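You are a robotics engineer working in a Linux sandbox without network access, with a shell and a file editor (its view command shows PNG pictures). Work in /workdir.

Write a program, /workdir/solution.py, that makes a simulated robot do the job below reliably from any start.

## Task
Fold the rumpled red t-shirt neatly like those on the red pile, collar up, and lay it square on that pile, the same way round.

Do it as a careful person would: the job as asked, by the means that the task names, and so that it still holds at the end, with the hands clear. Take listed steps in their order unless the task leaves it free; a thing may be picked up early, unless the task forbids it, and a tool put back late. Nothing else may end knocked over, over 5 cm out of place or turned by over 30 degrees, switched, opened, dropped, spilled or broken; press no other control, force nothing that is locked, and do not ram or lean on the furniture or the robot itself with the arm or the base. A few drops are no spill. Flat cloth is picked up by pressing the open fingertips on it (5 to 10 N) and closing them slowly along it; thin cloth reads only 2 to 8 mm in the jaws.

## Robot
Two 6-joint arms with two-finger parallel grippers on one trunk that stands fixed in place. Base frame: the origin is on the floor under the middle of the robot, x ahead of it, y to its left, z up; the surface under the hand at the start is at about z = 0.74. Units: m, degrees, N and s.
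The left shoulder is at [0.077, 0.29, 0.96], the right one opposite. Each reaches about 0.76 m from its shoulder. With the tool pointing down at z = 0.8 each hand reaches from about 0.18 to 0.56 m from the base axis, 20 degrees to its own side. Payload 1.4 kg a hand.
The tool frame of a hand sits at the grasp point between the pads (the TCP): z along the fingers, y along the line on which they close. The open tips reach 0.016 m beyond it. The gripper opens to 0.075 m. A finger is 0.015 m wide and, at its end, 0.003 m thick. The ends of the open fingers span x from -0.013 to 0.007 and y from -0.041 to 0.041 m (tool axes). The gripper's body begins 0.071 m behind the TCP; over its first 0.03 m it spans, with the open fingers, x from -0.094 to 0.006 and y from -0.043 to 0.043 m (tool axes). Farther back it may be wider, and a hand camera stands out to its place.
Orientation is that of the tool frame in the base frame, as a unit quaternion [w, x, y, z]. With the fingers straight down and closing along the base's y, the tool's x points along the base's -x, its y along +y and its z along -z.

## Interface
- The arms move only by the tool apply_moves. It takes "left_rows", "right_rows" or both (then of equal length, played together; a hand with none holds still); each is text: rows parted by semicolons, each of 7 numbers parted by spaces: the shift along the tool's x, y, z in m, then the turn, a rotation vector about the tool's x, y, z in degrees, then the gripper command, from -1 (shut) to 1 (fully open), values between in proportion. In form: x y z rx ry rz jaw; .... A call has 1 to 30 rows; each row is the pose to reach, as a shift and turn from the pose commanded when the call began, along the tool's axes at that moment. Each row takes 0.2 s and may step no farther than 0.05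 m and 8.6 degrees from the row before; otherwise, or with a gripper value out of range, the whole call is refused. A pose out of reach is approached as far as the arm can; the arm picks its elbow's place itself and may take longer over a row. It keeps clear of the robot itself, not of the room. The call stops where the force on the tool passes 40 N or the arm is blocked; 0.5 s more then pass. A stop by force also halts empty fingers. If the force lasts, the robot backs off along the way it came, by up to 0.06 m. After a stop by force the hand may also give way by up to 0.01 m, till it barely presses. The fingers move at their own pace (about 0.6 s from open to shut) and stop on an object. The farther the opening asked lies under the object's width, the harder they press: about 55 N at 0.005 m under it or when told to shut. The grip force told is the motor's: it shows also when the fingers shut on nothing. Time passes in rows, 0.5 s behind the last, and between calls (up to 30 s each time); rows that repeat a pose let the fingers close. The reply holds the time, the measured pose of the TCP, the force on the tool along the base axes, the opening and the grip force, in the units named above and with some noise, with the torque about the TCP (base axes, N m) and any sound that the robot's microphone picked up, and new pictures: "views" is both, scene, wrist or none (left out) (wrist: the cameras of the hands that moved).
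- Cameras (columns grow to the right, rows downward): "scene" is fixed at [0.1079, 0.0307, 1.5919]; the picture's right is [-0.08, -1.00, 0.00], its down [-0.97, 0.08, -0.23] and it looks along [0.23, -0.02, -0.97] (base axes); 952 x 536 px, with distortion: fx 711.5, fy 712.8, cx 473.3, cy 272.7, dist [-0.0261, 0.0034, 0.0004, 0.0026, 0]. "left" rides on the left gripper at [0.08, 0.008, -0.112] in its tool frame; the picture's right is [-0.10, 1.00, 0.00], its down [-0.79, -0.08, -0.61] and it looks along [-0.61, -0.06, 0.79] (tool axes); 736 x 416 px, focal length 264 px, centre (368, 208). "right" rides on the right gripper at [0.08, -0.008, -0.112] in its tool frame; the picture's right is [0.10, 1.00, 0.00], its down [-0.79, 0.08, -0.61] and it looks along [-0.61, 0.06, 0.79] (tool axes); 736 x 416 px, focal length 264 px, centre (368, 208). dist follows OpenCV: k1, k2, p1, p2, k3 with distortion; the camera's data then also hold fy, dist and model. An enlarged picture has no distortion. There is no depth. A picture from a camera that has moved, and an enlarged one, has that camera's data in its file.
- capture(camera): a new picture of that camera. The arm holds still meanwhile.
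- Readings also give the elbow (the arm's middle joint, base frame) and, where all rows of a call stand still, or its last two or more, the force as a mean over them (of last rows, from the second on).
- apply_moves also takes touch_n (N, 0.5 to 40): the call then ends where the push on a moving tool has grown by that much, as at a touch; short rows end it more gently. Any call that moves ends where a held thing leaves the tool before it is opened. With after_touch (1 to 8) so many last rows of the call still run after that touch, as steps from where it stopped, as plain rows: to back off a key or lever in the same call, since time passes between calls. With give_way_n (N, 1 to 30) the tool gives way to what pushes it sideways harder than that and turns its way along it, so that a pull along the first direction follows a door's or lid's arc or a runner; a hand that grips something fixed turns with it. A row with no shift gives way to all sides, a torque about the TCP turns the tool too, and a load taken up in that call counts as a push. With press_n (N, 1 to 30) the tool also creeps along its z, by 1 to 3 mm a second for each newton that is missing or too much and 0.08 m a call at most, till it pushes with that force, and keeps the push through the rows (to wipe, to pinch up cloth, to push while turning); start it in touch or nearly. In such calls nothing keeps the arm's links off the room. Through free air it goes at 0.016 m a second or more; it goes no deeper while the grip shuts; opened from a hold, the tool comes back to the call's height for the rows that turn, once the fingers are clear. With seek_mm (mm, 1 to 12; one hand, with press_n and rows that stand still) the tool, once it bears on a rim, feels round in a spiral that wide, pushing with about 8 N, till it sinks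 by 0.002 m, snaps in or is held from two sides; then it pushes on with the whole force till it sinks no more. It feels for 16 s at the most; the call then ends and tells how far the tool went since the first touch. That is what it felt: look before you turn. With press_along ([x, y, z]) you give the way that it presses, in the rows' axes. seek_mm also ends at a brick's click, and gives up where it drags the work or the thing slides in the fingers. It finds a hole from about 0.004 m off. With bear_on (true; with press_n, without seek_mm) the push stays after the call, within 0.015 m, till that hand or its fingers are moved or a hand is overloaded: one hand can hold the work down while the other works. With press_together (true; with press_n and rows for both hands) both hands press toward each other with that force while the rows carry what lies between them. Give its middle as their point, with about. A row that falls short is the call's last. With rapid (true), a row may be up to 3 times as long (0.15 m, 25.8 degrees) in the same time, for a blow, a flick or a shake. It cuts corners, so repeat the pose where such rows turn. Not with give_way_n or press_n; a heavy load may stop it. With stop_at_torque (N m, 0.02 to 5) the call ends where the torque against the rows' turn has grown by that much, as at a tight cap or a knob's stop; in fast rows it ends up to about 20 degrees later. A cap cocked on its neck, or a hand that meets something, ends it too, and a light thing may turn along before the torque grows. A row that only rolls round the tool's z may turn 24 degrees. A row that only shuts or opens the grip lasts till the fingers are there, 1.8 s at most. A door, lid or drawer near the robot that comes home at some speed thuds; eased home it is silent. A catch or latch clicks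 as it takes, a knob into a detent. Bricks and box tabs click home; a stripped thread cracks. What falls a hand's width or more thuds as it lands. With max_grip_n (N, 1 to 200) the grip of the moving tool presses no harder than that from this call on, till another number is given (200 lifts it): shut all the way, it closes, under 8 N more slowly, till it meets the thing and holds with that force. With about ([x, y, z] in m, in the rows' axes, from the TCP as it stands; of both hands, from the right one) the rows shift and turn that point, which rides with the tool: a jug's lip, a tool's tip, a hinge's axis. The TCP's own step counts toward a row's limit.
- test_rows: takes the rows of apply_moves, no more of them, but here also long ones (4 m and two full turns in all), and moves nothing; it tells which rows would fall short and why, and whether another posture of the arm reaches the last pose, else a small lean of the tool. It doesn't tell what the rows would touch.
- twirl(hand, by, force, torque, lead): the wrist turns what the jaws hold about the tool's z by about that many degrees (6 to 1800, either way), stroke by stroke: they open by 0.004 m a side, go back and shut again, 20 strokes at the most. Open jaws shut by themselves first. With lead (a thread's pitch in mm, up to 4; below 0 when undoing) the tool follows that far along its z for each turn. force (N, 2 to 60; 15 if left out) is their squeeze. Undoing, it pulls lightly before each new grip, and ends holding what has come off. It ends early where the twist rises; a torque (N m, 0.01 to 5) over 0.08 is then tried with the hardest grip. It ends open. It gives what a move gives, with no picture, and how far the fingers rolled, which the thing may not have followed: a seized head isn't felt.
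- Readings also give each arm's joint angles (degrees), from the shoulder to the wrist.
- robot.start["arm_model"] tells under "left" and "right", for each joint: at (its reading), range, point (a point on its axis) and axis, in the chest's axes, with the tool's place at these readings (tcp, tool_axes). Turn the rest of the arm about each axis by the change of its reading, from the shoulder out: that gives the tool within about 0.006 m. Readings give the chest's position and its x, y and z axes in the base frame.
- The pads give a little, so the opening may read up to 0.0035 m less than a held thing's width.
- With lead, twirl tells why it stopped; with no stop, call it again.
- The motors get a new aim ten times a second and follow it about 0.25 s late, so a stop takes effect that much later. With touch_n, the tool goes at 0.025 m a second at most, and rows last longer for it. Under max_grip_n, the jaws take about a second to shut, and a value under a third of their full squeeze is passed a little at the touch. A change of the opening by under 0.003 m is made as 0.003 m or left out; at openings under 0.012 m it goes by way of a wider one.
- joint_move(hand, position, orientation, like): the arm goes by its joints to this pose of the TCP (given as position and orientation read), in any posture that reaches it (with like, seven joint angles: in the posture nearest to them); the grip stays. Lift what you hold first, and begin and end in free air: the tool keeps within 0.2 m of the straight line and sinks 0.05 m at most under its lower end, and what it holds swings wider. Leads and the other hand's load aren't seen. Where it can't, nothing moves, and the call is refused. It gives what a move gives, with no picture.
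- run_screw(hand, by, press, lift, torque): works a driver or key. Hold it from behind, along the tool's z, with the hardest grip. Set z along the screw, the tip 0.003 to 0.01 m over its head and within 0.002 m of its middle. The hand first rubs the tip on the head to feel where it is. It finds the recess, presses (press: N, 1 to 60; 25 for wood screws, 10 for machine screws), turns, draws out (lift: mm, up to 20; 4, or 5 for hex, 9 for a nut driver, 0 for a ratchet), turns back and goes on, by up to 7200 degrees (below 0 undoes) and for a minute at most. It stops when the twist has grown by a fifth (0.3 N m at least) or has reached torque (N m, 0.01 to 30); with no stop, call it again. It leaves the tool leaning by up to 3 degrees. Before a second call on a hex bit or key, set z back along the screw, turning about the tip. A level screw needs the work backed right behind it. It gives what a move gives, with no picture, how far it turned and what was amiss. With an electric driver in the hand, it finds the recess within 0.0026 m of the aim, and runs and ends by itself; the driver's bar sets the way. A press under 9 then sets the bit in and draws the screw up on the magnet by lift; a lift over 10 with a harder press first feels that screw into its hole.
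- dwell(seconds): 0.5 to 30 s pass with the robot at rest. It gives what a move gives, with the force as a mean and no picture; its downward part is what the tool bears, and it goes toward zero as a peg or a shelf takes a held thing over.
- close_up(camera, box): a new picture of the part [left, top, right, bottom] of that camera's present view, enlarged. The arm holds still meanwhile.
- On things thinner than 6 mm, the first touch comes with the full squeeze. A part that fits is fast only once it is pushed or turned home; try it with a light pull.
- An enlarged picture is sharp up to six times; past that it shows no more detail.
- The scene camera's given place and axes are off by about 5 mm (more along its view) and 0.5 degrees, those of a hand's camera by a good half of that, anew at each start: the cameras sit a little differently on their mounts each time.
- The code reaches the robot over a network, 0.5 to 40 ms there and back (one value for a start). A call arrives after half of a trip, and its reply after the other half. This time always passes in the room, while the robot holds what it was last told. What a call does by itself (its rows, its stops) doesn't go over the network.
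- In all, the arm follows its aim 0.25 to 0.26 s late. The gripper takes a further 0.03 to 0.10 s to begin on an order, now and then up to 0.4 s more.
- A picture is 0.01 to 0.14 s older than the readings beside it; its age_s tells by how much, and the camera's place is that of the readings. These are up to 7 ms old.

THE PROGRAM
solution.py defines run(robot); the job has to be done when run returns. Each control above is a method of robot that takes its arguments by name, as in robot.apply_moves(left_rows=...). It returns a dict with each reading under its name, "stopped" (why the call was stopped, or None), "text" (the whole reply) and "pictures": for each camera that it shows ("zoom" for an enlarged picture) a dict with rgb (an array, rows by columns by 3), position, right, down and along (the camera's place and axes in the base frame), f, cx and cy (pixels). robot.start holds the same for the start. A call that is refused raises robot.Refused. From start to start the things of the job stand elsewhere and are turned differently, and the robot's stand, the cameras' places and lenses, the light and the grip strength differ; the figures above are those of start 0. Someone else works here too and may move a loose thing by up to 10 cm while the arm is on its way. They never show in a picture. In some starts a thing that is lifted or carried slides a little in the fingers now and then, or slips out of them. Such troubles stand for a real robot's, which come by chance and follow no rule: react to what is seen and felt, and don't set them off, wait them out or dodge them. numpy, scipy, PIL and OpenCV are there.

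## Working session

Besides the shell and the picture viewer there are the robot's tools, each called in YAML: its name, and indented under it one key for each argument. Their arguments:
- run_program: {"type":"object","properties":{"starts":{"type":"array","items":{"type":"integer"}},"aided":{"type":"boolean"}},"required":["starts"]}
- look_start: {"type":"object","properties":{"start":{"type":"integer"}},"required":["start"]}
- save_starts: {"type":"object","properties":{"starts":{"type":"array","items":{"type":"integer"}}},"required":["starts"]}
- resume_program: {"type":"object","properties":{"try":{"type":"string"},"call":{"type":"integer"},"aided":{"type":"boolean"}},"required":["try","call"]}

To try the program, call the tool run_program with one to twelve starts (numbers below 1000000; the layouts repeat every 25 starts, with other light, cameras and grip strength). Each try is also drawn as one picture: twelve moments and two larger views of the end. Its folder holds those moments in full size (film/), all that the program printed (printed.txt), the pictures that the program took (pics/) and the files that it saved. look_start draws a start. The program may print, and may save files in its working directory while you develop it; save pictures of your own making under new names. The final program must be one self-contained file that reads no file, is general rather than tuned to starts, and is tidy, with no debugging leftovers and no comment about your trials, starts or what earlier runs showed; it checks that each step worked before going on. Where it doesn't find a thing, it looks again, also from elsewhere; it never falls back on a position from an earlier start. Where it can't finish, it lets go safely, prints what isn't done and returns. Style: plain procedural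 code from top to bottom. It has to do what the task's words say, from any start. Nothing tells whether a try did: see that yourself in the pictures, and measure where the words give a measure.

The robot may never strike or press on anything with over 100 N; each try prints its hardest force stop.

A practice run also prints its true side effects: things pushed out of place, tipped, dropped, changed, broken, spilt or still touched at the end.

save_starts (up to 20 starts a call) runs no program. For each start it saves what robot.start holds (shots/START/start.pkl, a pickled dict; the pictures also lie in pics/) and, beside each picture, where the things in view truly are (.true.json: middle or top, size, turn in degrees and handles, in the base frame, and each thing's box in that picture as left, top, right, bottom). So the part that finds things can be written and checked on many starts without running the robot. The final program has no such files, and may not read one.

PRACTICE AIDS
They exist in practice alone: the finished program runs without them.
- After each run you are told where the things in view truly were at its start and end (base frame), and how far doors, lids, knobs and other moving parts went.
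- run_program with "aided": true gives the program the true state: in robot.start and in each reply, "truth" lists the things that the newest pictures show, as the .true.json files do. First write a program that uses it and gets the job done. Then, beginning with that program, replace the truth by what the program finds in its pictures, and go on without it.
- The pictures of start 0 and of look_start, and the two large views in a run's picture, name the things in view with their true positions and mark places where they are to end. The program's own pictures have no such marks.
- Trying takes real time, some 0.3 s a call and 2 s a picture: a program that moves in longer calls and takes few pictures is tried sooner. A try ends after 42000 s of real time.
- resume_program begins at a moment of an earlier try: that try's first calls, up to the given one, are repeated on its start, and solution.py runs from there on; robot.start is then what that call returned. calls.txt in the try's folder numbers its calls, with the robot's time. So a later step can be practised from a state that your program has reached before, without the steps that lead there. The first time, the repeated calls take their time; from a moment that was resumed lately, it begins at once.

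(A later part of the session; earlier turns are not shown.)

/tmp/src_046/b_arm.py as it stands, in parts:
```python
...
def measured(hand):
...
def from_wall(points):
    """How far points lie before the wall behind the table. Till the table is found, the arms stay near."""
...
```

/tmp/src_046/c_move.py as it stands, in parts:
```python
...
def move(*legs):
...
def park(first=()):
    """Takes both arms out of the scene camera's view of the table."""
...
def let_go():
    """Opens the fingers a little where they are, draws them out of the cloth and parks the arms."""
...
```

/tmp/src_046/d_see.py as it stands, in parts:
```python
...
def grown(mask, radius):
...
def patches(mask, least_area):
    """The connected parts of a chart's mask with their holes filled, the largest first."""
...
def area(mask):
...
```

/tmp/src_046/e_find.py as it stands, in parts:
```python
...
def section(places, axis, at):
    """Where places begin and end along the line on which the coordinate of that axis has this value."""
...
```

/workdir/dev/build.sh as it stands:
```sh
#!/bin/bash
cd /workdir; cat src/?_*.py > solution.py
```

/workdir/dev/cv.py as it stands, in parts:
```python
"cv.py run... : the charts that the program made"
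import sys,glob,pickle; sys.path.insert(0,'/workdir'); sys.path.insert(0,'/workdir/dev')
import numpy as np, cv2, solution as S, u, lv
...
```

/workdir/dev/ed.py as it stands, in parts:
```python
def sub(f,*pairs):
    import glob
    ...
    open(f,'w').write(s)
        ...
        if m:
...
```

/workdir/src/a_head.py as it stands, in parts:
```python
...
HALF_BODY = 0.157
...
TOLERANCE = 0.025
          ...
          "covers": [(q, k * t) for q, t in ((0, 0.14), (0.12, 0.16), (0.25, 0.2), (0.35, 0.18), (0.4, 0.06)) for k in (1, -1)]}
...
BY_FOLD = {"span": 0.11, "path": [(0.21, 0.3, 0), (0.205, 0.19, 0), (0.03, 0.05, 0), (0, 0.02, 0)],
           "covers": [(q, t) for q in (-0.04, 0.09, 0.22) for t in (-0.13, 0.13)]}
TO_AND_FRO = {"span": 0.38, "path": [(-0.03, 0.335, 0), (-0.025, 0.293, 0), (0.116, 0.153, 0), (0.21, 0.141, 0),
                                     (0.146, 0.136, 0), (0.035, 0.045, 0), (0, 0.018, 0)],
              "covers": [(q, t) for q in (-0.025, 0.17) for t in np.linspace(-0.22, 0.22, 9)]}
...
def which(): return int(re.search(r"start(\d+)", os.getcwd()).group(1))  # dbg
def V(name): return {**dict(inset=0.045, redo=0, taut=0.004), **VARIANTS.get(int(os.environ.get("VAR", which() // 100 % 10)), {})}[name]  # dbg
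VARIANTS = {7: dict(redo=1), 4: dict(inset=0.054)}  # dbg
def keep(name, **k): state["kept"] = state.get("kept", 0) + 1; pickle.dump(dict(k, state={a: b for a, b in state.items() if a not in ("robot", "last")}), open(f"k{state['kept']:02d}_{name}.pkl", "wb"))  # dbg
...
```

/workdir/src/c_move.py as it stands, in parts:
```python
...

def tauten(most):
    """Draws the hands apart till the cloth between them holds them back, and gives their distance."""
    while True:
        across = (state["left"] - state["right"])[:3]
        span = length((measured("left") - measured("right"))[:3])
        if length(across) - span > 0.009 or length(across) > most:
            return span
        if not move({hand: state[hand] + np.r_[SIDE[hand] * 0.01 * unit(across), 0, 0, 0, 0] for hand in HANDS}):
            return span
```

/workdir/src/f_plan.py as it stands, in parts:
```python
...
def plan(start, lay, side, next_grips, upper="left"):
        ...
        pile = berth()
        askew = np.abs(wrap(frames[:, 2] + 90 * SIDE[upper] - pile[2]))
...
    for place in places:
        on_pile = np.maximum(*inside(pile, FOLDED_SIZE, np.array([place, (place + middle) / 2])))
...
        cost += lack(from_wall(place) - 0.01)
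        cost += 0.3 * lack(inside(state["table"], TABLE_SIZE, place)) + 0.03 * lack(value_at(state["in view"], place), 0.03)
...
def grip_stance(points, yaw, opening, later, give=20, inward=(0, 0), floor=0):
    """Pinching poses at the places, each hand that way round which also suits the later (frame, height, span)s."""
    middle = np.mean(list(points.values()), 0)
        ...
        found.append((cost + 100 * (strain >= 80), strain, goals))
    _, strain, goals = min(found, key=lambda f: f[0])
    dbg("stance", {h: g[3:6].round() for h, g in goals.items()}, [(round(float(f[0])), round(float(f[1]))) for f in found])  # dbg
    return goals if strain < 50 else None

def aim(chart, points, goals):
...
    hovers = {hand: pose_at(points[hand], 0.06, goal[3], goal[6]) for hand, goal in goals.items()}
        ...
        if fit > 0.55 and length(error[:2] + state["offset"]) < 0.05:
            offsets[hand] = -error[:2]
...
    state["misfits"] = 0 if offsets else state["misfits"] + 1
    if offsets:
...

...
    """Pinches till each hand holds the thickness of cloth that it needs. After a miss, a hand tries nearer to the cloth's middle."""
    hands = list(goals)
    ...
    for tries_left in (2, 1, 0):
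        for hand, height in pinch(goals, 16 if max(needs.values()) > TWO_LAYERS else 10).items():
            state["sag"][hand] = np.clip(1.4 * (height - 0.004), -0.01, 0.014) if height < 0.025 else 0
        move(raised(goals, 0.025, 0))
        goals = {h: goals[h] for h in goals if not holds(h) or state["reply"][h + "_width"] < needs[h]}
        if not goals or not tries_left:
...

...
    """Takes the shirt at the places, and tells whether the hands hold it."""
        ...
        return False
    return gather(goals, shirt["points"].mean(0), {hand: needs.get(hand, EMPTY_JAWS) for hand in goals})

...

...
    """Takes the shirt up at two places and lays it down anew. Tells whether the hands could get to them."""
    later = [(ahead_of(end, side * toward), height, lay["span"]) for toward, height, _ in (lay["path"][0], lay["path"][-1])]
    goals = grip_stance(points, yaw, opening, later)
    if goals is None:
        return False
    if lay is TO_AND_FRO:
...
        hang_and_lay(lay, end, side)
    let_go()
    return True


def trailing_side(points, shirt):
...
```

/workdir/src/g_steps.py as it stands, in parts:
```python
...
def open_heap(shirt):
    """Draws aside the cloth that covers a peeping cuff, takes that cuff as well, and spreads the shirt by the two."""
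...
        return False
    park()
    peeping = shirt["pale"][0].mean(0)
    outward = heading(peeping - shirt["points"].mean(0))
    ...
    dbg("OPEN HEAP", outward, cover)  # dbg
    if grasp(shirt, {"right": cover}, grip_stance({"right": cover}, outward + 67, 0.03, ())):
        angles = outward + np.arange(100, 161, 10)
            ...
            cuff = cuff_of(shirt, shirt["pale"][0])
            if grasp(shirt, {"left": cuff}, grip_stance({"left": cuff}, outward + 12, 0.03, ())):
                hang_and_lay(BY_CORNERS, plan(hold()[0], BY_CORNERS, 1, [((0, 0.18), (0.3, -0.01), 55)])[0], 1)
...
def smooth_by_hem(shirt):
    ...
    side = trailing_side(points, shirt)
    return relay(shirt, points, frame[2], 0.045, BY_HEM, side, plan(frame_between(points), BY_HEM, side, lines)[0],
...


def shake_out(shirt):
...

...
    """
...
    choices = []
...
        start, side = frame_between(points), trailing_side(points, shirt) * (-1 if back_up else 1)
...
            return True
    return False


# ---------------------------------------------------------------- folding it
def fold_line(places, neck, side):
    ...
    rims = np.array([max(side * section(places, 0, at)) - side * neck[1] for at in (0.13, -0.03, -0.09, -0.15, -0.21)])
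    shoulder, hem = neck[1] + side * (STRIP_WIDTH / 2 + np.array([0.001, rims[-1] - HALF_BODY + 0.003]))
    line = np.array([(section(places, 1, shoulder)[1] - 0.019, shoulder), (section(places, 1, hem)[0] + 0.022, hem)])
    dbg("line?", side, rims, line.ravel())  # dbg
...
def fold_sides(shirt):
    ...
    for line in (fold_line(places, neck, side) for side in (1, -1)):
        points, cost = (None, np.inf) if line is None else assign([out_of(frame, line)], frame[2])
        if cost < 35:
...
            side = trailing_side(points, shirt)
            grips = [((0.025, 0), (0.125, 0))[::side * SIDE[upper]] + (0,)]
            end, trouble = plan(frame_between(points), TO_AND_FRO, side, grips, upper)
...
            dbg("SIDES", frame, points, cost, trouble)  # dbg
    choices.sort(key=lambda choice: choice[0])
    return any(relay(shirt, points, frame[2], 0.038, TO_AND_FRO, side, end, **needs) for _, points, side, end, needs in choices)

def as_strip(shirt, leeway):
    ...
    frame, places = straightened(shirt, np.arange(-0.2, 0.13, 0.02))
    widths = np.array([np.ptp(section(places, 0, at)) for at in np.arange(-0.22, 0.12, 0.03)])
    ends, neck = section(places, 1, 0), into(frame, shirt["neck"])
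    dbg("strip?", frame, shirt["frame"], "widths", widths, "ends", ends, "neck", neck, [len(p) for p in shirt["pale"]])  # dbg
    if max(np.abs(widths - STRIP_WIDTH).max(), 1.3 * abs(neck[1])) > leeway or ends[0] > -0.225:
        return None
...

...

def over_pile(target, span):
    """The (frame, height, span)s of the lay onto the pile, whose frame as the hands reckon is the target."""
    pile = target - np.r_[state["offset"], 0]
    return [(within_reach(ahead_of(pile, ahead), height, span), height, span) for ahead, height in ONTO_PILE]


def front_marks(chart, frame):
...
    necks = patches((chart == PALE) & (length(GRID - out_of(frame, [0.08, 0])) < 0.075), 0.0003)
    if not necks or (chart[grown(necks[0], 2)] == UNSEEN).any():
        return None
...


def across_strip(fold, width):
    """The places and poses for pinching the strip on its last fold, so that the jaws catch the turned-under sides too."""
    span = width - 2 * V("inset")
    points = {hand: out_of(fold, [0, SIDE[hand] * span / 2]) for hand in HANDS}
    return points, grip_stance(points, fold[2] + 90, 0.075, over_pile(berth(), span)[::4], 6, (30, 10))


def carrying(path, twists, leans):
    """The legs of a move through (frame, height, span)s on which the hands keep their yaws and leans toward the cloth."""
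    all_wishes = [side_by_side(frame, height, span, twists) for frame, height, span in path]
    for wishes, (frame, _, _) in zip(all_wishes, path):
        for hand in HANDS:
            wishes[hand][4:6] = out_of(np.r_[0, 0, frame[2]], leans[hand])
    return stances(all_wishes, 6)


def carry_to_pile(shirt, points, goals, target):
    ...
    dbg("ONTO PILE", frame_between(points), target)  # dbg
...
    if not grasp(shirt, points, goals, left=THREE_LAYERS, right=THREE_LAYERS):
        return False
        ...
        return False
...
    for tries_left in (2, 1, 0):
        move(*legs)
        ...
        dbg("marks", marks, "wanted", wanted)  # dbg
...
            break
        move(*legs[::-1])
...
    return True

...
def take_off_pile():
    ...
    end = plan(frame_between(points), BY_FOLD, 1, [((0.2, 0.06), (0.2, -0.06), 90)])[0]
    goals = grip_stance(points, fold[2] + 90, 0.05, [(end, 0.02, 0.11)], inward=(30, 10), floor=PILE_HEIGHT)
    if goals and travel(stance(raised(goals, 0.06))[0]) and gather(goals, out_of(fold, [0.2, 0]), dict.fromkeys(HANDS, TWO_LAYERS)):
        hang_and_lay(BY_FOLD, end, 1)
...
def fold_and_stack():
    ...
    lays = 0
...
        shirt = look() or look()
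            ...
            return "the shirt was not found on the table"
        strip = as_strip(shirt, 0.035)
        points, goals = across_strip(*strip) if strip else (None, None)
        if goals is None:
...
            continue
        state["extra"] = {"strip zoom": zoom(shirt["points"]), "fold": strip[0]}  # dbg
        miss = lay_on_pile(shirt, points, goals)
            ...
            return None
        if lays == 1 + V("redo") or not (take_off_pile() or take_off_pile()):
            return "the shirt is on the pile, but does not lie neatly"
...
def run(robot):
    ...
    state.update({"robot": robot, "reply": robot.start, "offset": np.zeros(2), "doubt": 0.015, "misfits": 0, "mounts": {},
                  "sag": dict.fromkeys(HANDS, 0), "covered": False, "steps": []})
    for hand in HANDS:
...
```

View /workdir/pics/a.png

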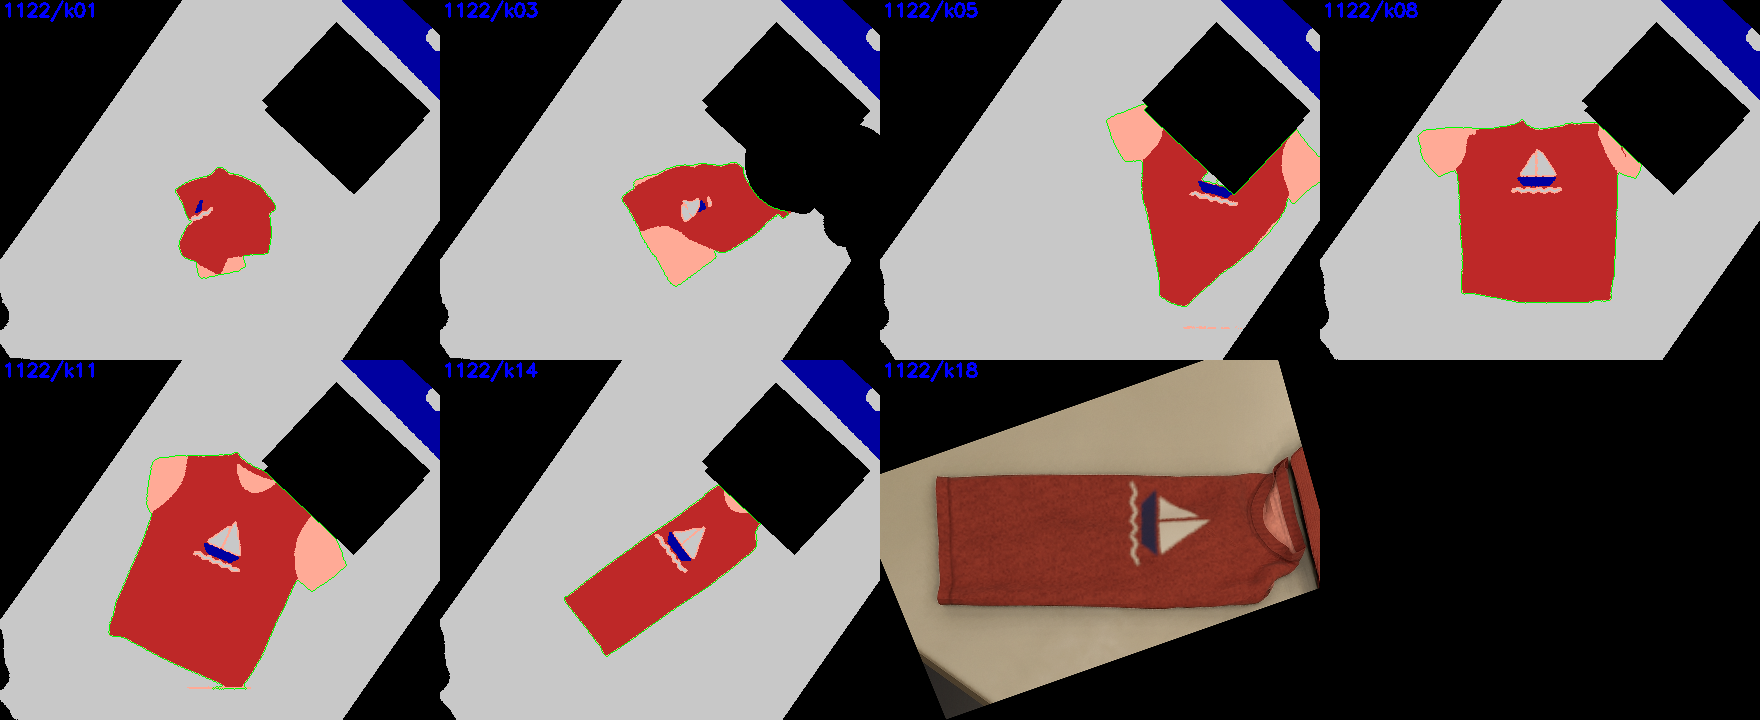

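```bash
cd /workdir && cp -r src /tmp/src_046 && cat > /tmp/e.py <<'E'
import sys; sys.path.insert(0,'/workdir/dev')
from ed import *
sub('a','STRIP_WIDTH = 0.156','STRIP_WIDTH = 0.164\nLAST_FOLD = -0.037',
 '''[(-0.025, 0.335, 0), (-0.02, 0.285, 0), (0.11, 0.15, 0), (0.2, 0.135, 0),
                                     (0.14, 0.13, 0),''','''[(-0.03, 0.335, 0), (-0.025, 0.293, 0), (0.116, 0.153, 0), (0.21, 0.141, 0),
                                     (0.146, 0.136, 0),''',
 '''BY_COLLAR = dict(BY_HEM, span=0.12, covers=[(q, t) for q in (0, 0.13, 0.26, 0.4) for t in (-0.12, 0.12)])
''','''BY_RIM = dict(BY_CUFFS, span=0.44, path=[(0.35, 0.43, 0), (0.33, 0.32, 0), (0.08, 0.09, 0), (0, 0.02, 0)])
''',
 'dict(inset=0.03, redo=0, upper=0.213, taut=0.004, inward=0)','dict(inset=0.045, redo=0, taut=0.004)',
 '2: dict(taut=0.014)','4: dict(inset=0.054)')
sub('f','''        cost += np.minimum(lack(-on_pile - 0.015), 5 if lay in (BY_CORNERS, BY_CUFFS) else 60)
''','''        cost += np.minimum(lack(-on_pile - 0.015), 5 + 250 * np.maximum(on_pile, 0) if lay in (BY_CORNERS, BY_CUFFS, BY_RIM) else 60)
''',
 '''            offsets[hand] = -error[:2]
''','''            offsets[hand] = -error[:2]
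            yaw = goals[hand][3]
            goals[hand][4:6] -= np.clip(0.8 * np.degrees(error[3:5]) @ way(yaw), -4, 4) * way(yaw + 90)
''',
 '''"""Hovers over the goals and corrects them by the hands' own pictures. Fails if the shirt has been moved."""''',
 '''"""Hovers over the goals and corrects their places and tilts by the hands' own pictures. Fails if the shirt has been moved."""''',
 '''def gather(goals, middle, thickness):
    """Pinches till the jaws hold that thickness of cloth. After''','''def gather(goals, middle, needs):
    """Pinches till each hand holds the thickness of cloth that it needs. After''',
 '16 if thickness > TWO_LAYERS','16 if max(needs.values()) > TWO_LAYERS',
 '"_width"] < thickness}','"_width"] < needs[h]}',
 'def grasp(shirt, points, goals, thickness=EMPTY_JAWS):','def grasp(shirt, points, goals, **needs):',
 'shirt["points"].mean(0), thickness)','shirt["points"].mean(0), {hand: needs.get(hand, EMPTY_JAWS) for hand in goals})')
fn('relay','''
def relay(shirt, points, yaw, opening, lay, side, end, **needs):
    """Takes the shirt up at two places and lays it down anew. Tells whether the hands could get to them."""
    later = [(ahead_of(end, side * toward), height, lay["span"]) for toward, height, _ in (lay["path"][0], lay["path"][-1])]
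    goals = grip_stance(points, yaw, opening, later)
    if goals is None:
        return False
    if lay is TO_AND_FRO:
        # Fingers that lean across the fold line clamp the cloth behind their tips.
        points = {hand: points[hand] + 0.00035 * (goals[hand][4:6] @ way(yaw + 90)) * way(yaw + 90) for hand in HANDS}
    if grasp(shirt, points, goals, **needs):
        hang_and_lay(lay, end, side)
    let_go()
    return True
''')
fn('undouble','')
fn('shake_out','''
def shake_out(shirt):
    """Hangs a shirt of no known shape by two places of its rim, and turns it over if it lies open with its back up.

    What trails farthest after a lay is a corner. Hung by corner after corner, the shirt falls open.
    """
    rim = [rim_of(shirt, angle) for angle in range(0, 360, 15)]
    last, corner = state["shaken"] if state["steps"][-1:] == [shake_out] else (None, None)
    back_up = area(shirt["mask"]) > 0.095 and sum(map(len, shirt["pale"])) > 0.8 * len(shirt["points"])
    choices = []
    for i, j in zip(*np.triu_indices(len(rim), 1)):
        points, cost = assign([(rim[i], rim[j])])
        cost -= 80 * min(length(rim[i] - rim[j]), 0.27)
        cost -= 60 * abs(into(frame_between(points), shirt["points"].mean(0))[0]) * (3 if back_up else 1)
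        old, new = sorted(HANDS, key=lambda hand: 0 if last is None else into(last, points[hand])[0])
        if last is not None:
            cost += 30 * min(length(points[old] - corner), 0.15) * (not back_up) - 90 * into(last, points[new])[0]
        choices.append((cost, points, new))
    for _, points, new in sorted(choices, key=lambda choice: choice[0])[:40:8]:
        dbg("SHAKE", points, new, back_up, area(shirt["mask"]))  # dbg
        start, side = frame_between(points), trailing_side(points, shirt) * (-1 if back_up else 1)
        end = plan(start, BY_RIM, side, [((0, k * 0.17), (0.3, 0))[::k] + (k * 60,) for k in (1, -1)])[0]
        state["shaken"] = end + [0, 0, 90 - 90 * side], out_of(end, [0, SIDE[new] * 0.17])
        if relay(shirt, points, start[2], 0.03, BY_RIM, side, end):
            return True
    return False
''')
fn('front_marks','''
def front_marks(chart, frame):
    """How far ahead the neck lies in a frame about the chest, and how far aside the neck and the tip of the sails."""
    necks = patches((chart == PALE) & (length(GRID - out_of(frame, [0.08, 0])) < 0.075), 0.0003)
    if not necks or (chart[grown(necks[0], 2)] == UNSEEN).any():
        return None
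    neck = into(frame, GRID[necks[0]]).mean(0)
    white = into(frame, GRID[(chart == OTHER) & (length(GRID - out_of(frame, neck - [0.078, 0])) < 0.045)])
    tip = white[white[:, 0] > white[:, 0].max() - 0.015].mean(0) if len(white) > 10 else neck
    return np.array([neck[0], (neck[1] + tip[1]) / 2])
''')
sub('g','''    if area(shirt["mask"]) > 0.05 or not shirt["pale"] or len(shirt["pale"][0]) > 900:
        return False
''','''    if area(shirt["mask"]) > 0.05 or not shirt["pale"] or len(shirt["pale"][0]) > 900 or len(state["steps"]) > 1:
        return False
    park()
''',
 'BY_HEM, side, lines)[0])','BY_HEM, side, lines)[0],\n                 left=HEM_LAYERS, right=HEM_LAYERS)',
 'np.array([0.003, rims[-1] - HALF_BODY + 0.003])','np.array([0.001, rims[-1] - HALF_BODY + 0.003])',
 'shoulder)[1] - 0.017','shoulder)[1] - 0.019',
 '''            upper = max(HANDS, key=lambda hand: into(frame, points[hand])[0])
''','''            lower, upper = sorted(HANDS, key=lambda hand: into(frame, points[hand])[0])
''',
 'choices.append((cost + trouble, points, side, end))','choices.append((cost + trouble, points, side, end, {lower: TWO_LAYERS}))',
 'TO_AND_FRO, side, end) for _, points, side, end in choices)','TO_AND_FRO, side, end, **needs) for _, points, side, end, needs in choices)',
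 'for at in np.arange(-0.22, 0.15, 0.03)])','for at in np.arange(-0.22, 0.12, 0.03)])',
 'np.ptp(ends) < 0.395:','ends[0] > -0.225:',
 '''    at = ends[1] - V("upper")
    return np.r_[out_of(frame, [at, section(places, 0, at).mean()]), frame[2]], np.ptp(section(places, 0, at))''',
 '''    across = section(places, 0, LAST_FOLD)
    return np.r_[out_of(frame, [LAST_FOLD, across.mean()]), frame[2]], np.ptp(across)''',
 'goals, THREE_LAYERS)','goals, left=THREE_LAYERS, right=THREE_LAYERS)',
 '''    wanted = front_marks(shirt["chart"], ahead_of(frame_between(points), 0.115))
''','''    wanted = [0.081, 0.7 * into(frame_between(points), (shirt["neck"] + shirt["frame"][:2]) / 2)[1] - 0.003]
''',
 '    legs, skew = legs[3:], 0\n','    legs = legs[3:]\n',
 '''        if marks is None or wanted is None or not tries_left or not all(map(holds, HANDS)):
            break
        miss = np.array([marks[0] - 0.08, (marks - wanted)[1:3].mean(), marks[3] - wanted[3]])
        if (np.abs(miss) < [0.013, 0.012, 11]).all():
            break
        move(*legs[::-1])
        target, skew = np.r_[out_of(target, -np.clip(miss[:2], -0.03, 0.03)), target[2]], skew - np.clip(miss[2], -15, 15)
        legs = carrying(over_pile(target, span, skew), {hand: twists[hand] - skew for hand in HANDS}, leans)
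''','''        if marks is None or np.abs(marks - wanted).max() < 0.013 or not tries_left or not all(map(holds, HANDS)):
            break
        move(*legs[::-1])
        target = np.r_[out_of(target, np.clip(0.8 * (wanted - marks), -0.03, 0.03)), target[2]]
        legs = carrying(over_pile(target, span), twists, leans)
''',
 'def over_pile(target, span, skew=0):','def over_pile(target, span):','ahead_of(pile, ahead) + [0, 0, skew], height','ahead_of(pile, ahead), height',
 'out_of(fold, [0.2, 0]), TWO_LAYERS)','out_of(fold, [0.2, 0]), dict.fromkeys(HANDS, TWO_LAYERS))',
 'for state["round"] in range(6):','for _ in range(6 + 9 * V("redo")):',
 '''            for step in (fold_sides, smooth_by_hem, undouble, spread_by_cuffs, open_heap, shake_out):
                if step(shirt):
                    break
            continue
''','''            steps = [step for step in (fold_sides, smooth_by_hem, spread_by_cuffs, open_heap) if state["steps"][-3:].count(step) < 2]
            state["steps"].append(next((step for step in steps + [shake_out] if step(shirt)), None))
            if state["steps"][-2:] == [None, None]:
                return "the shirt lies out of the hands' reach"
            continue
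''',
 'as_strip(shirt, 0.04)','as_strip(shirt, 0.035)',
 'if lays == 1 or','if lays == 1 + V("redo") or',
 '"covered": False}','"covered": False, "steps": []}')
E
python3 /tmp/e.py && dev/mocks.sh 0,2,22,3 13,9,5,12 'marks|plan|JUDGE' | dev/f 190;  VAR=4 dev/mocks.sh 0,2,22,3 13,9,5,12 'marks|plan|JUDGE' | grep -B1 -E '==|!!|ONTO' | dev/f 190
```

```text
== start 0 pile [.333 -.297 1] heap [.372 .009 .] off [.01 .008 .]
 landed [-.09 -.001] .6
Done: the shirt lies folded on the pile.
 sim 128.1 calls 61 cpu 4.6
[1|2.7] stance {'right': ([56 . .])} [(12 12) (0 0)]
[2|11.5] stance {'left': ([1 -15 -.])} [(3 3) (0 0)]
[3|30.7] stance {'left': ([37 -12 -9]) 'right': ([37 20 15])} [(2 1) (53 52) (20 18) (71 69)]
[4|51.8] stance {'left': ([-. . -.]) 'right': ([-. . -.])} [(12 0) (15 1) (26 10) (29 11)]
[5|72.8] stance {'left': ([-16 34 -10]) 'right': ([-1 -15 .])} [(6 2) (11 5) (63 58) (78 71)]
[6|96.7] stance {'left': ([-78 8 -39]) 'right': ([-65 -11 23])} [(67 35) (85 53) (31 27) (24 21)]
[7|102.3] ONTO PILE [.402 -.04 11.557] [.329 -.297 1.586]
== start 2 pile [.383 -.247 1] heap [.359 .036 -15.06] off [-.003 .006 .]
 landed [-.083 .004] .3
Done: the shirt lies folded on the pile.
 sim 120.5 calls 59 cpu 4.0
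[8|2.7] stance {'right': ([41 . .])} [(23 23) (0 0)]
[8|11.9] stance {'left': ([-14 -15 4])} [(12 12) (0 0)]
[9|31.9] stance {'left': ([32 . .]) 'right': ([32 34 21])} [(2 1) (73 71) (9 4) (80 73)]
[10|52.1] stance {'left': ([-. . -.]) 'right': ([-. . -.])} [(5 0) (8 2) (14 5) (17 7)]
[11|72.7] stance {'left': ([-1 35 -.]) 'right': ([-16 -10 3])} [(4 2) (9 2) (47 44) (85 77)]
[12|93.3] stance {'left': ([-63 16 -31]) 'right': ([-63 -13 27])} [(76 55) (76 55) (4 1) (3 0)]
[13|97.3] ONTO PILE [.452 .035 26.609] [.385 -.242 1.285]
== start 22 pile [.587 .026 46] heap [.375 .265 21.552] off [.008 .01 .]
 landed [-.088 -.001] -.3
Not done: the shirt is on the pile but does not lie neatly.
 sim 133.8 calls 60 cpu 4.8
[14|3.1] stance {'right': ([78 3 15])} [(5 5) (0 0)]
[14|12.9] stance {'left': ([23 -14 -6])} [(16 16) (0 0)]
[15|32.9] stance {'left': ([24 -5 -2]) 'right': ([39 31 25])} [(12 2) (64 54) (25 14) (77 66)]
[16|54.8] stance {'left': ([1 -10 -.]) 'right': ([1 -10 -.])} [(12 0) (16 1) (19 7) (24 8)]
[17|67.0] !! tight left [.706 .342 1.177 -53.017 70 40 .] -.003
[17|67.7] !! tight left [.709 .351 1.177 -53.017 70 40 .] -.013
[17|68.4] !! tight left [.703 .345 1.177 -52.492 70 45 .] -.003
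[18|78.8] stance {'left': ([-24 -14 6]) 'right': ([21 37 15])} [(49 48) (79 78) (197 97) (225 125)]
[19|101.4] stance {'left': ([34 -17 -11]) 'right': ([48 27 30])} [(70 45) (226 126) (257 157) (322 222)]
[19|108.0] ONTO PILE [.408 .278 -55.773] [.586 .024 45.688]
== start 3 pile [.483 -.497 1] heap [.511 -.226 -41.652] off [-.016 -.002 .]
 landed [-.084 .002] .1
Done: the shirt lies folded on the pile.
 sim 149.2 calls 66 cpu 3.7
[21|2.9] stance {'right': ([14 . .])} [(43 43) (0 0)]
[21|11.5] stance {'left': ([-41 15 -13])} [(31 31) (0 0)]
[22|32.1] stance {'left': ([32 . .]) 'right': ([32 25 16])} [(2 1) (45 33) (4 1) (47 33)]
[23|52.0] stance {'left': ([-157 -. -.]) 'right': ([23 . .])} [(8 0) (15 5) (8 0) (15 5)]
[24|78.9] stance {'left': ([-8 40 -6]) 'right': ([7 . .])} [(4 2) (8 4) (84 79) (182 82)]
[25|100.7] stance {'left': ([-79 7 -34]) 'right': ([-79 -6 29])} [(8 3) (8 3) (6 1) (5 0)]
[25|111.4] slid [.495 -.255 2.137] [.004 -.001]
[25|116.8] ONTO PILE [.501 .058 10.94] [.481 -.256 1.137]
[26|149.2] slid [.499 -.495 2.026] [-. -.001]
== start 13 pile [.333 -.197 1] heap [.331 .148 -19.977] off [.015 . .]
 landed [-.089 .] .6
Done: the shirt lies folded on the pile.
 sim 127.0 calls 60 cpu 5.3
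[1|2.9] stance {'right': ([6 -15 -2])} [(9 9) (2 2)]
[2|12.7] stance {'left': ([-19 -19 6])} [(78 78) (0 0)]
[3|31.9] stance {'left': ([37 -16 -12]) 'right': ([37 28 21])} [(3 1) (69 68) (54 52) (218 118)]
[5|53.8] stance {'left': ([-. . -.]) 'right': ([-. . -.])} [(16 0) (19 1) (25 5) (28 6)]
[6|74.8] stance {'left': ([14 -15 -4]) 'right': ([-1 35 -.])} [(4 2) (56 51) (8 4) (76 70)]
[7|93.1] !! arms .0
[7|99.6] stance {'left': ([-86 3 -40]) 'right': ([94 -2 30])} [(42 13) (61 32) (38 35) (58 56)]
[8|104.0] ONTO PILE [.396 .037 4.062] [.329 -.196 1.551]
== start 9 pile [.658 .026 46] heap [.493 .259 14.491] off [.003 .002 .]
 landed [-.087 -.] .4
Done: the shirt lies folded on the pile.
 sim 135.6 calls 60 cpu 4.4
[9|3.3] stance {'right': ([71 12 33])} [(50 50) (1 1)]
[10|13.5] stance {'left': ([16 . .])} [(4 4) (0 0)]
[11|34.5] stance {'left': ([14 . .]) 'right': ([29 35 19])} [(4 2) (75 73) (11 9) (180 80)]
[12|56.4] stance {'left': ([-. . -.]) 'right': ([-30 -4 3])} [(8 2) (8 2) (10 5) (10 5)]
[13|81.0] stance {'left': ([-23 -14 6]) 'right': ([22 37 15])} [(25 24) (62 61) (72 71) (208 108)]
[14|103.0] stance {'left': ([43 -22 -20]) 'right': ([43 29 27])} [(28 5) (201 101) (233 133) (311 211)]
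[14|109.6] ONTO PILE [.394 .277 -55.987] [.657 .025 46.353]
== start 5 pile [.433 -.397 1] heap [.491 -.148 -9.879] off [-.004 -.006 .]
 landed [-.084 .002] .5
Done: the shirt lies folded on the pile.
 sim 137.6 calls 62 cpu 4.2
[16|2.7] stance {'right': ([46 . .])} [(5 5) (0 0)]
[16|11.3] stance {'left': ([-9 5 -1])} [(1 1) (0 0)]
[17|33.1] stance {'left': ([37 . .]) 'right': ([37 28 21])} [(2 1) (54 47) (9 1) (61 47)]
[18|52.7] stance {'left': ([15 . .]) 'right': ([15 . .])} [(6 0) (55 46) (6 0) (55 46)]
[19|73.0] stance {'left': ([6 40 5]) 'right': ([6 -5 -1])} [(3 1) (7 4) (56 53) (74 69)]
[20|93.1] stance {'left': ([-79 7 -34]) 'right': ([-79 -6 29])} [(12 6) (13 8) (5 1) (4 0)]
[20|100.8] slid [.435 -.308 2.538] [.001 .002]
[21|107.4] ONTO PILE [.459 .021 10.912] [.433 -.313 1.538]
[22|137.6] slid [.438 -.39 1.923] [.001 -.]
== start 12 pile [.433 -.197 1] heap [.411 .108 -46.397] off [-.005 -.011 .]
 landed [-.083 .001] -.0
Done: the shirt lies folded on the pile.
 sim 125.4 calls 58 cpu 3.7
[23|2.7] stance {'right': ([10 10 2])} [(1 1) (0 0)]
[23|12.5] stance {'left': ([-45 . -.])} [(2 2) (0 0)]
[24|32.3] stance {'left': ([19 . .]) 'right': ([19 33 11])} [(3 1) (43 39) (14 7) (55 44)]
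[25|52.1] stance {'left': ([7 . .]) 'right': ([7 . .])} [(6 0) (9 2) (14 5) (17 7)]
[26|73.2] stance {'left': ([6 40 4]) 'right': ([6 -5 -1])} [(4 1) (11 4) (74 71) (79 71)]
[27|94.2] stance {'left': ([-64 18 -36]) 'right': ([-64 -11 22])} [(58 50) (62 55) (39 35) (18 16)]
[27|100.2] ONTO PILE [.469 .072 26.496] [.436 -.196 .979]
== start 0 pile [.333 -.297 1] heap [.372 .009 .] off [.01 .008 .]
--
[5|96.7] stance {'left': ([-78 8 -39]) 'right': ([-65 -13 27])} [(90 57) (94 61) (59 54) (31 28)]
[6|102.3] ONTO PILE [.402 -.04 11.557] [.329 -.297 1.586]
== start 2 pile [.383 -.247 1] heap [.359 .036 -15.06] off [-.003 .006 .]
--
[11|93.3] stance {'left': ([-63 18 -36]) 'right': ([-63 -16 31])} [(86 60) (89 63) (28 24) (7 4)]
[11|97.3] ONTO PILE [.452 .035 26.609] [.385 -.242 1.285]
== start 22 pile [.587 .026 46] heap [.375 .265 21.552] off [.008 .01 .]
--
[15|54.8] stance {'left': ([1 -10 -.]) 'right': ([1 -10 -.])} [(12 0) (16 1) (19 7) (24 8)]
[15|67.0] !! tight left [.706 .342 1.177 -53.017 70 40 .] -.003
[15|67.7] !! tight left [.709 .351 1.177 -53.017 70 40 .] -.013
[15|68.4] !! tight left [.703 .345 1.177 -52.492 70 45 .] -.003
--
[17|101.4] stance {'left': ([34 -4 -3]) 'right': ([34 21 14])} [(13 1) (39 27) (30 17) (56 43)]
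[17|113.7] !! tight left [.536 .514 1.167 -21.041 63.791 55.9 .] -.005
[17|114.4] !! tight left [.534 .524 1.167 -21.041 63.791 55.9 .] -.011
[17|115.1] !! tight left [.532 .534 1.167 -21.041 63.791 55.9 .] -.017
[18|115.8] !! tight left [.528 .527 1.167 -21.041 63.693 56.115 .] -.009
--
[18|124.8] stance {'left': ([82 . .]) 'right': ([67 16 37])} [(21 9) (86 74) (23 10) (86 74)]
[18|143.3] !! tight left [.556 .488 1.167 -9.45 92.913 11.903 .] -.004
[19|144.0] !! tight left [.555 .498 1.167 -9.45 92.913 11.903 .] -.01
[19|144.7] !! tight left [.554 .508 1.167 -9.45 92.913 11.903 .] -.017
[19|145.4] !! tight left [.552 .518 1.167 -9.45 92.913 11.903 .] -.023
[19|146.1] !! tight left [.551 .528 1.167 -9.45 92.913 11.903 .] -.029
[19|146.8] !! tight left [.55 .538 1.167 -9.45 92.913 11.903 .] -.035
[19|147.5] !! tight left [.548 .548 1.167 -9.45 92.913 11.903 .] -.041
[19|148.2] !! tight left [.545 .544 1.167 -11.664 88.145 16.136 .] -.036
== start 3 pile [.483 -.497 1] heap [.511 -.226 -41.652] off [-.016 -.002 .]
--
[24|111.4] slid [.495 -.255 2.137] [.004 -.001]
[24|116.8] ONTO PILE [.501 .058 10.94] [.481 -.256 1.137]
[26|149.8] slid [.499 -.495 1.908] [-. -.001]
== start 13 pile [.333 -.197 1] heap [.331 .148 -19.977] off [.015 . .]
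--
[5|74.8] stance {'left': ([14 -15 -4]) 'right': ([-1 35 -.])} [(4 2) (56 51) (8 4) (76 70)]
[5|93.1] !! arms .0
[6|99.6] stance {'left': ([81 -5 -30]) 'right': ([-72 2 -5])} [(64 34) (60 29) (65 62) (72 69)]
[6|104.0] ONTO PILE [.396 .037 4.062] [.329 -.196 1.551]
[6|106.7] !! arms -.016
[6|111.1] !! arms -.022
== start 9 pile [.658 .026 46] heap [.493 .259 14.491] off [.003 .002 .]
--
[12|103.0] stance {'left': ([39 -23 -19]) 'right': ([48 27 29])} [(50 20) (210 110) (264 164) (313 213)]
[12|109.6] ONTO PILE [.394 .277 -55.987] [.657 .025 46.353]
[13|121.6] !! arms .003
[13|124.9] !! arms .003
== start 5 pile [.433 -.397 1] heap [.491 -.148 -9.879] off [-.004 -.006 .]
--
[18|100.8] slid [.435 -.308 2.538] [.001 .002]
[19|107.4] ONTO PILE [.459 .021 10.912] [.433 -.313 1.538]
[20|138.2] slid [.438 -.39 1.923] [.001 -.]
== start 12 pile [.433 -.197 1] heap [.411 .108 -46.397] off [-.005 -.011 .]
--
[25|94.2] stance {'left': ([-64 18 -36]) 'right': ([-64 -13 27])} [(82 70) (80 67) (63 59) (25 22)]
[25|100.2] ONTO PILE [.469 .072 26.496] [.436 -.196 .979]
```

```bash
cd /workdir && cat > /tmp/e.py <<'E'
import sys; sys.path.insert(0,'/workdir/dev')
from ed import *
fn('tauten','''
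def tauten(most):
    """Draws the hands apart till the cloth between them holds them back, and gives their distance."""
    while True:
        across = (state["left"] - state["right"])[:3]
        span = length((measured("left") - measured("right"))[:3])
        apart = {hand: state[hand] + np.r_[SIDE[hand] * 0.01 * unit(across), 0, 0, 0, 0] for hand in HANDS}
        apart = {hand: pose for hand, pose in apart.items() if from_wall(pose[:2] - state["offset"]) > 0.03}
        if length(across) - span > 0.009 or length(across) > most or not apart or not move(apart):
            return span
''')
fn('across_strip','''
def across_strip(fold, width):
    """The places and poses for pinching the strip on its last fold, so that the jaws catch the turned-under sides too.

    These sides hang straight when they are held near their middles, so the hands go as far in as there is room for them.
    """
    choices = []
    for inset in np.arange(0.03, V("inset") + 0.001, 0.005):
        span = width - 2 * inset
        points = {hand: out_of(fold, [0, SIDE[hand] * span / 2]) for hand in HANDS}
        goals, cost = grip_stance(points, fold[2] + 90, 0.075, over_pile(berth(), span)[::4], 6, (30, 10))
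        choices.append((cost + 1000 * (goals is None) - 2000 * inset, points, goals))
    dbg("insets", [round(c[0]) for c in choices])  # dbg
    return min(choices, key=lambda choice: choice[0])[1:]
''')
sub('f','''    _, strain, goals = min(found''','''    cost, strain, goals = min(found''','return goals if strain < 50 else None','return goals if strain < 55 else None, cost',
 'suits the later (frame, height, span)s."""','suits the later (frame, height, span)s, and their cost."""',
 'goals = grip_stance(points, yaw, opening, later)\n','goals = grip_stance(points, yaw, opening, later)[0]\n')
sub('g','outward + 67, 0.03, ()))','outward + 67, 0.03, ())[0])','outward + 12, 0.03, ()))','outward + 12, 0.03, ())[0])','floor=PILE_HEIGHT)','floor=PILE_HEIGHT)[0]',
 '((0.025, 0), (0.125, 0))','((0.03, 0), (0.13, 0))')
sub('a','dict(inset=0.045,','dict(inset=0.05,',', 4: dict(inset=0.054)','')
E
python3 /tmp/e.py && dev/mocks.sh 0,2,22,3,11,1 13,9,5,12,15,4 'marks|plan|JUDGE|stance|landed|sim|slid' | dev/f 190
```

```text
== start 0 pile [.333 -.297 1] heap [.372 .009 .] off [.01 .008 .]
Done: the shirt lies folded on the pile.
[6|102.3] ONTO PILE [.401 -.036 11.551] [.329 -.297 1.586]
== start 2 pile [.383 -.247 1] heap [.359 .036 -15.06] off [-.003 .006 .]
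Done: the shirt lies folded on the pile.
[14|97.3] ONTO PILE [.452 .035 26.609] [.385 -.242 1.285]
== start 22 pile [.587 .026 46] heap [.375 .265 21.552] off [.008 .01 .]
Not done: the shirt is on the pile but does not lie neatly.
[20|108.5] ONTO PILE [.408 .278 -55.806] [.586 .024 45.688]
[20|112.1] !! arms .003
[20|114.5] !! arms .002
== start 3 pile [.483 -.497 1] heap [.511 -.226 -41.652] off [-.016 -.002 .]
Done: the shirt lies folded on the pile.
[27|116.8] ONTO PILE [.501 .058 10.94] [.481 -.256 1.137]
== start 11 pile [.433 -.347 1] heap [.395 -.041 -33.551] off [.005 -. .]
Done: the shirt lies folded on the pile.
[35|99.5] ONTO PILE [.46 .021 10.85] [.431 -.344 1.768]
== start 1 pile [.383 -.247 1] heap [.349 .043 -29.59] off [-.004 .005 .]
Done: the shirt lies folded on the pile.
[43|98.4] ONTO PILE [.452 .034 26.59] [.385 -.244 1.172]
== start 13 pile [.333 -.197 1] heap [.331 .148 -19.977] off [.015 . .]
Done: the shirt lies folded on the pile.
[5|93.1] !! arms .0
[7|104.0] ONTO PILE [.396 .037 4.062] [.329 -.196 1.551]
== start 9 pile [.658 .026 46] heap [.493 .259 14.491] off [.003 .002 .]
Done: the shirt lies folded on the pile.
[14|109.6] ONTO PILE [.394 .277 -55.987] [.657 .025 46.353]
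== start 5 pile [.433 -.397 1] heap [.491 -.148 -9.879] off [-.004 -.006 .]
Done: the shirt lies folded on the pile.
[21|107.4] ONTO PILE [.459 .021 10.912] [.433 -.313 1.538]
== start 12 pile [.433 -.197 1] heap [.411 .108 -46.397] off [-.005 -.011 .]
Done: the shirt lies folded on the pile.
[29|100.2] ONTO PILE [.469 .072 26.496] [.436 -.196 .979]
[29|104.6] !! tight right [.482 .028 .742 -63.504 -12.666 27.207 .075] -.003
[29|105.9] !! tight right [.481 .03 .741 -63.504 -12.666 27.207 .] -.002
== start 15 pile [.383 -.347 1] heap [.371 -.077 -10.778] off [-.012 .008 .]
Done: the shirt lies folded on the pile.
[37|95.6] ONTO PILE [.421 -.019 3.484] [.386 -.346 1.159]
== start 4 pile [.433 -.447 1] heap [.395 -.185 -13.991] off [-.005 .001 .]
Done: the shirt lies folded on the pile.
[44|108.5] ONTO PILE [.458 .019 10.956] [.429 -.307 .811]
```

```bash
cd /workdir; for n in 0 2 22 3 11 1 13 9 5 12 15 4; do echo -n "$n "; grep -h insets /tmp/dry_start$n/log.txt | dev/f 100; done; grep -h plan /tmp/dry_start22/log.txt | dev/f 150
```

```text
0 [6|96.7] insets [-57 -64 -65 -72 -75]
2 [14|93.3] insets [-58 -67 -77 -87 -97]
22 [20|101.9] insets [-34 -35 -32 -20 993]
3 [27|100.7] insets [-56 -66 -76 -85 -95]
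11 [35|95.3] insets [-55 -65 -75 -83 -93]
1 [43|94.4] insets [-58 -67 -77 -87 -97]
13 [7|99.6] insets [-58 -58 -57 -52 -47]
9 [13|103.0] insets [-46 -54 -60 -62 -67]
5 [21|93.1] insets [-56 -66 -76 -86 -95]
12 [28|94.2] insets [-55 -56 -62 -72 -77]
15 [36|91.4] insets [-55 -65 -75 -84 -94]
4 [43|92.8] insets [-56 -66 -76 -86 -95]
[16|19.0] plan [.304 .105 36.539] -> [.24 .26 -15] side 1 cost 9.8
[16|32.9] plan [.385 .289 40.322] -> [.525 .28 .] side -1 cost 26.3
[17|54.8] plan [.234 .265 .091] -> [.24 .36 -22.5] side 1 cost 46.4
[18|79.3] plan [.369 .208 67.827] -> [.36 .24 30] side 1 cost 28.1
```

```bash
cd /workdir && cat > /tmp/e.py <<'E'
import sys; sys.path.insert(0,'/workdir/dev')
from ed import *
sub('g','''        points, cost = (None, np.inf) if line is None else assign([out_of(frame, line)], frame[2])
        if cost < 35:
            lower, upper = sorted(HANDS, key=lambda hand: into(frame, points[hand])[0])
''','''        for upper, lower in (HANDS, HANDS[::-1]) if line is not None else ():
            points = dict(zip((upper, lower), out_of(frame, line)))
            cost = pair_cost(points["left"], points["right"], 0, frame[2])
            if cost > 35:
                continue
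''')
sub('f','''        askew = np.abs(wrap(frames[:, 2] + 90 * SIDE[upper] - pile[2]))
        cost += (askew / 40) ** 2 + lack(112 - askew, 5)
''','''        collar = frames[:, 2] + 90 * SIDE[upper]
        askew, roll = np.abs(wrap(collar - pile[2])), np.abs(wrap(collar - 90 - bearing("right", middle)))
        cost += (askew / 40) ** 2 + lack(112 - askew, 5) + np.minimum(lack(115 - roll, 10), 6)
''')
E
python3 /tmp/e.py && dev/mocks.sh 0,2,22,3,11,6 13,9,5,12,15,4 'marks|plan|JUDGE|stance|landed|sim|slid|Done' | dev/f 190;for n in 0 2 22 3 11 6 13 9 5 12 15 4; do echo -n "$n "; grep -h insets /tmp/dry_start$n/log.txt | dev/f 100; done; grep -h -E "plan|SIDES" /tmp/dry_start13/log.txt | dev/f 150
```

```text
== start 0 pile [.333 -.297 1] heap [.372 .009 .] off [.01 .008 .]
Not done: the shirt is not folded and lies on the table.
[7|94.8] SHAKE {'left': ([.475 .263]) 'right': ([.315 -.079])} right False .066216
[9|115.6] SHAKE {'left': ([.413 .106]) 'right': ([.227 -.003])} left False .039656
== start 2 pile [.383 -.247 1] heap [.359 .036 -15.06] off [-.003 .006 .]
[16|97.3] ONTO PILE [.452 .035 26.609] [.385 -.242 1.285]
== start 22 pile [.587 .026 46] heap [.375 .265 21.552] off [.008 .01 .]
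Not done: the shirt is on the pile but does not lie neatly.
[24|108.5] ONTO PILE [.408 .278 -55.806] [.586 .024 45.688]
[25|112.1] !! arms .003
[25|114.5] !! arms .002
== start 3 pile [.483 -.497 1] heap [.511 -.226 -41.652] off [-.016 -.002 .]
[30|103.8] filled in left [.717 .141] [.019 .007 .001] [1.8 -.5 .9] .58
[32|120.5] ONTO PILE [.508 .08 18.355] [.481 -.256 1.137]
== start 11 pile [.433 -.347 1] heap [.395 -.041 -33.551] off [.005 -. .]
[40|98.9] ONTO PILE [.453 .002 18.406] [.431 -.344 1.768]
== start 6 pile [.333 -.297 1] heap [.376 -.019 -38.048] off [.005 .012 .]
Not done: the shirt is not folded and lies on the table.
[48|92.9] SHAKE {'left': ([.478 .26]) 'right': ([.319 -.079])} right False .066324
[49|113.5] SHAKE {'left': ([.417 .084]) 'right': ([.231 -.023])} left False .039632
== start 13 pile [.333 -.197 1] heap [.331 .148 -19.977] off [.015 . .]
Not done: the shirt is not folded and lies on the table.
[6|97.2] SHAKE {'left': ([.46  .278]) 'right': ([.37  .005])} right False .061376
[8|121.5] SHAKE {'left': ([.411 .202]) 'right': ([.228 .092])} left False .039596
== start 9 pile [.658 .026 46] heap [.493 .259 14.491] off [.003 .002 .]
[15|109.6] ONTO PILE [.394 .277 -55.987] [.657 .025 46.353]
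== start 5 pile [.433 -.397 1] heap [.491 -.148 -9.879] off [-.004 -.006 .]
[25|108.4] ONTO PILE [.466 .022 18.42] [.433 -.313 1.538]
== start 12 pile [.433 -.197 1] heap [.411 .108 -46.397] off [-.005 -.011 .]
[33|100.4] ONTO PILE [.477 .108 34.109] [.436 -.196 .979]
== start 15 pile [.383 -.347 1] heap [.371 -.077 -10.778] off [-.012 .008 .]
[42|96.0] ONTO PILE [.436 -.017 18.466] [.386 -.346 1.159]
== start 4 pile [.433 -.447 1] heap [.395 -.185 -13.991] off [-.005 .001 .]
[51|109.5] ONTO PILE [.465 .021 18.408] [.429 -.307 .739]
0 [7|94.8] insets [1000 1000 992 987 1081]
2 [16|93.3] insets [-58 -67 -77 -87 -97]
22 [24|101.9] insets [-34 -35 -32 -20 993]
3 [32|103.8] insets [-56 -65 -75 -85 -95]
11 [40|94.7] insets [-55 -65 -75 -83 -92]
6 [47|92.9] insets [1000 1000 993 987 983]
13 9 [15|103.0] insets [-46 -54 -60 -62 -67]
5 [25|94.1] insets [-56 -66 -76 -86 -95]
12 [33|94.4] insets [-11 -21 -44 -56 -68]
15 [41|91.8] insets [-56 -65 -75 -85 -94]
4 [50|93.8] insets [-57 -66 -76 -86 -95]
[2|19.2] plan [.239 .082 22.057] -> [.225 .12 .] side 1 cost .7
[2|31.9] plan [.368 .191 60.913] -> [.555 .24 .] side -1 cost 1.2
[3|53.8] plan [.265 .227 -.427] -> [.21 .1 .] side 1 cost 6.5
[4|74.8] plan [.39 .006 -89.729] -> [.51 .06 -22.5] side -1 cost 4.2
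[5|74.8] SIDES [.421 .087 -.625] {'left': ([.57  .007]) 'right': ([.209 .005])} 1.0091094628608814 4.151629810615857
[5|74.8] plan [.39 .006 90.271] -> [.405 -.02 90] side 1 cost 7.7
[5|74.8] SIDES [.421 .087 -.625] {'right': ([.57  .007]) 'left': ([.209 .005])} 1.005483098380277 7.655133117760059
[6|97.2] plan [.415 .142 -18.113] -> [.225 .16 .] side 1 cost .8
[8|121.5] plan [.32 .147 -59.054] -> [.57 .16 -7.5] side -1 cost 10.2
```

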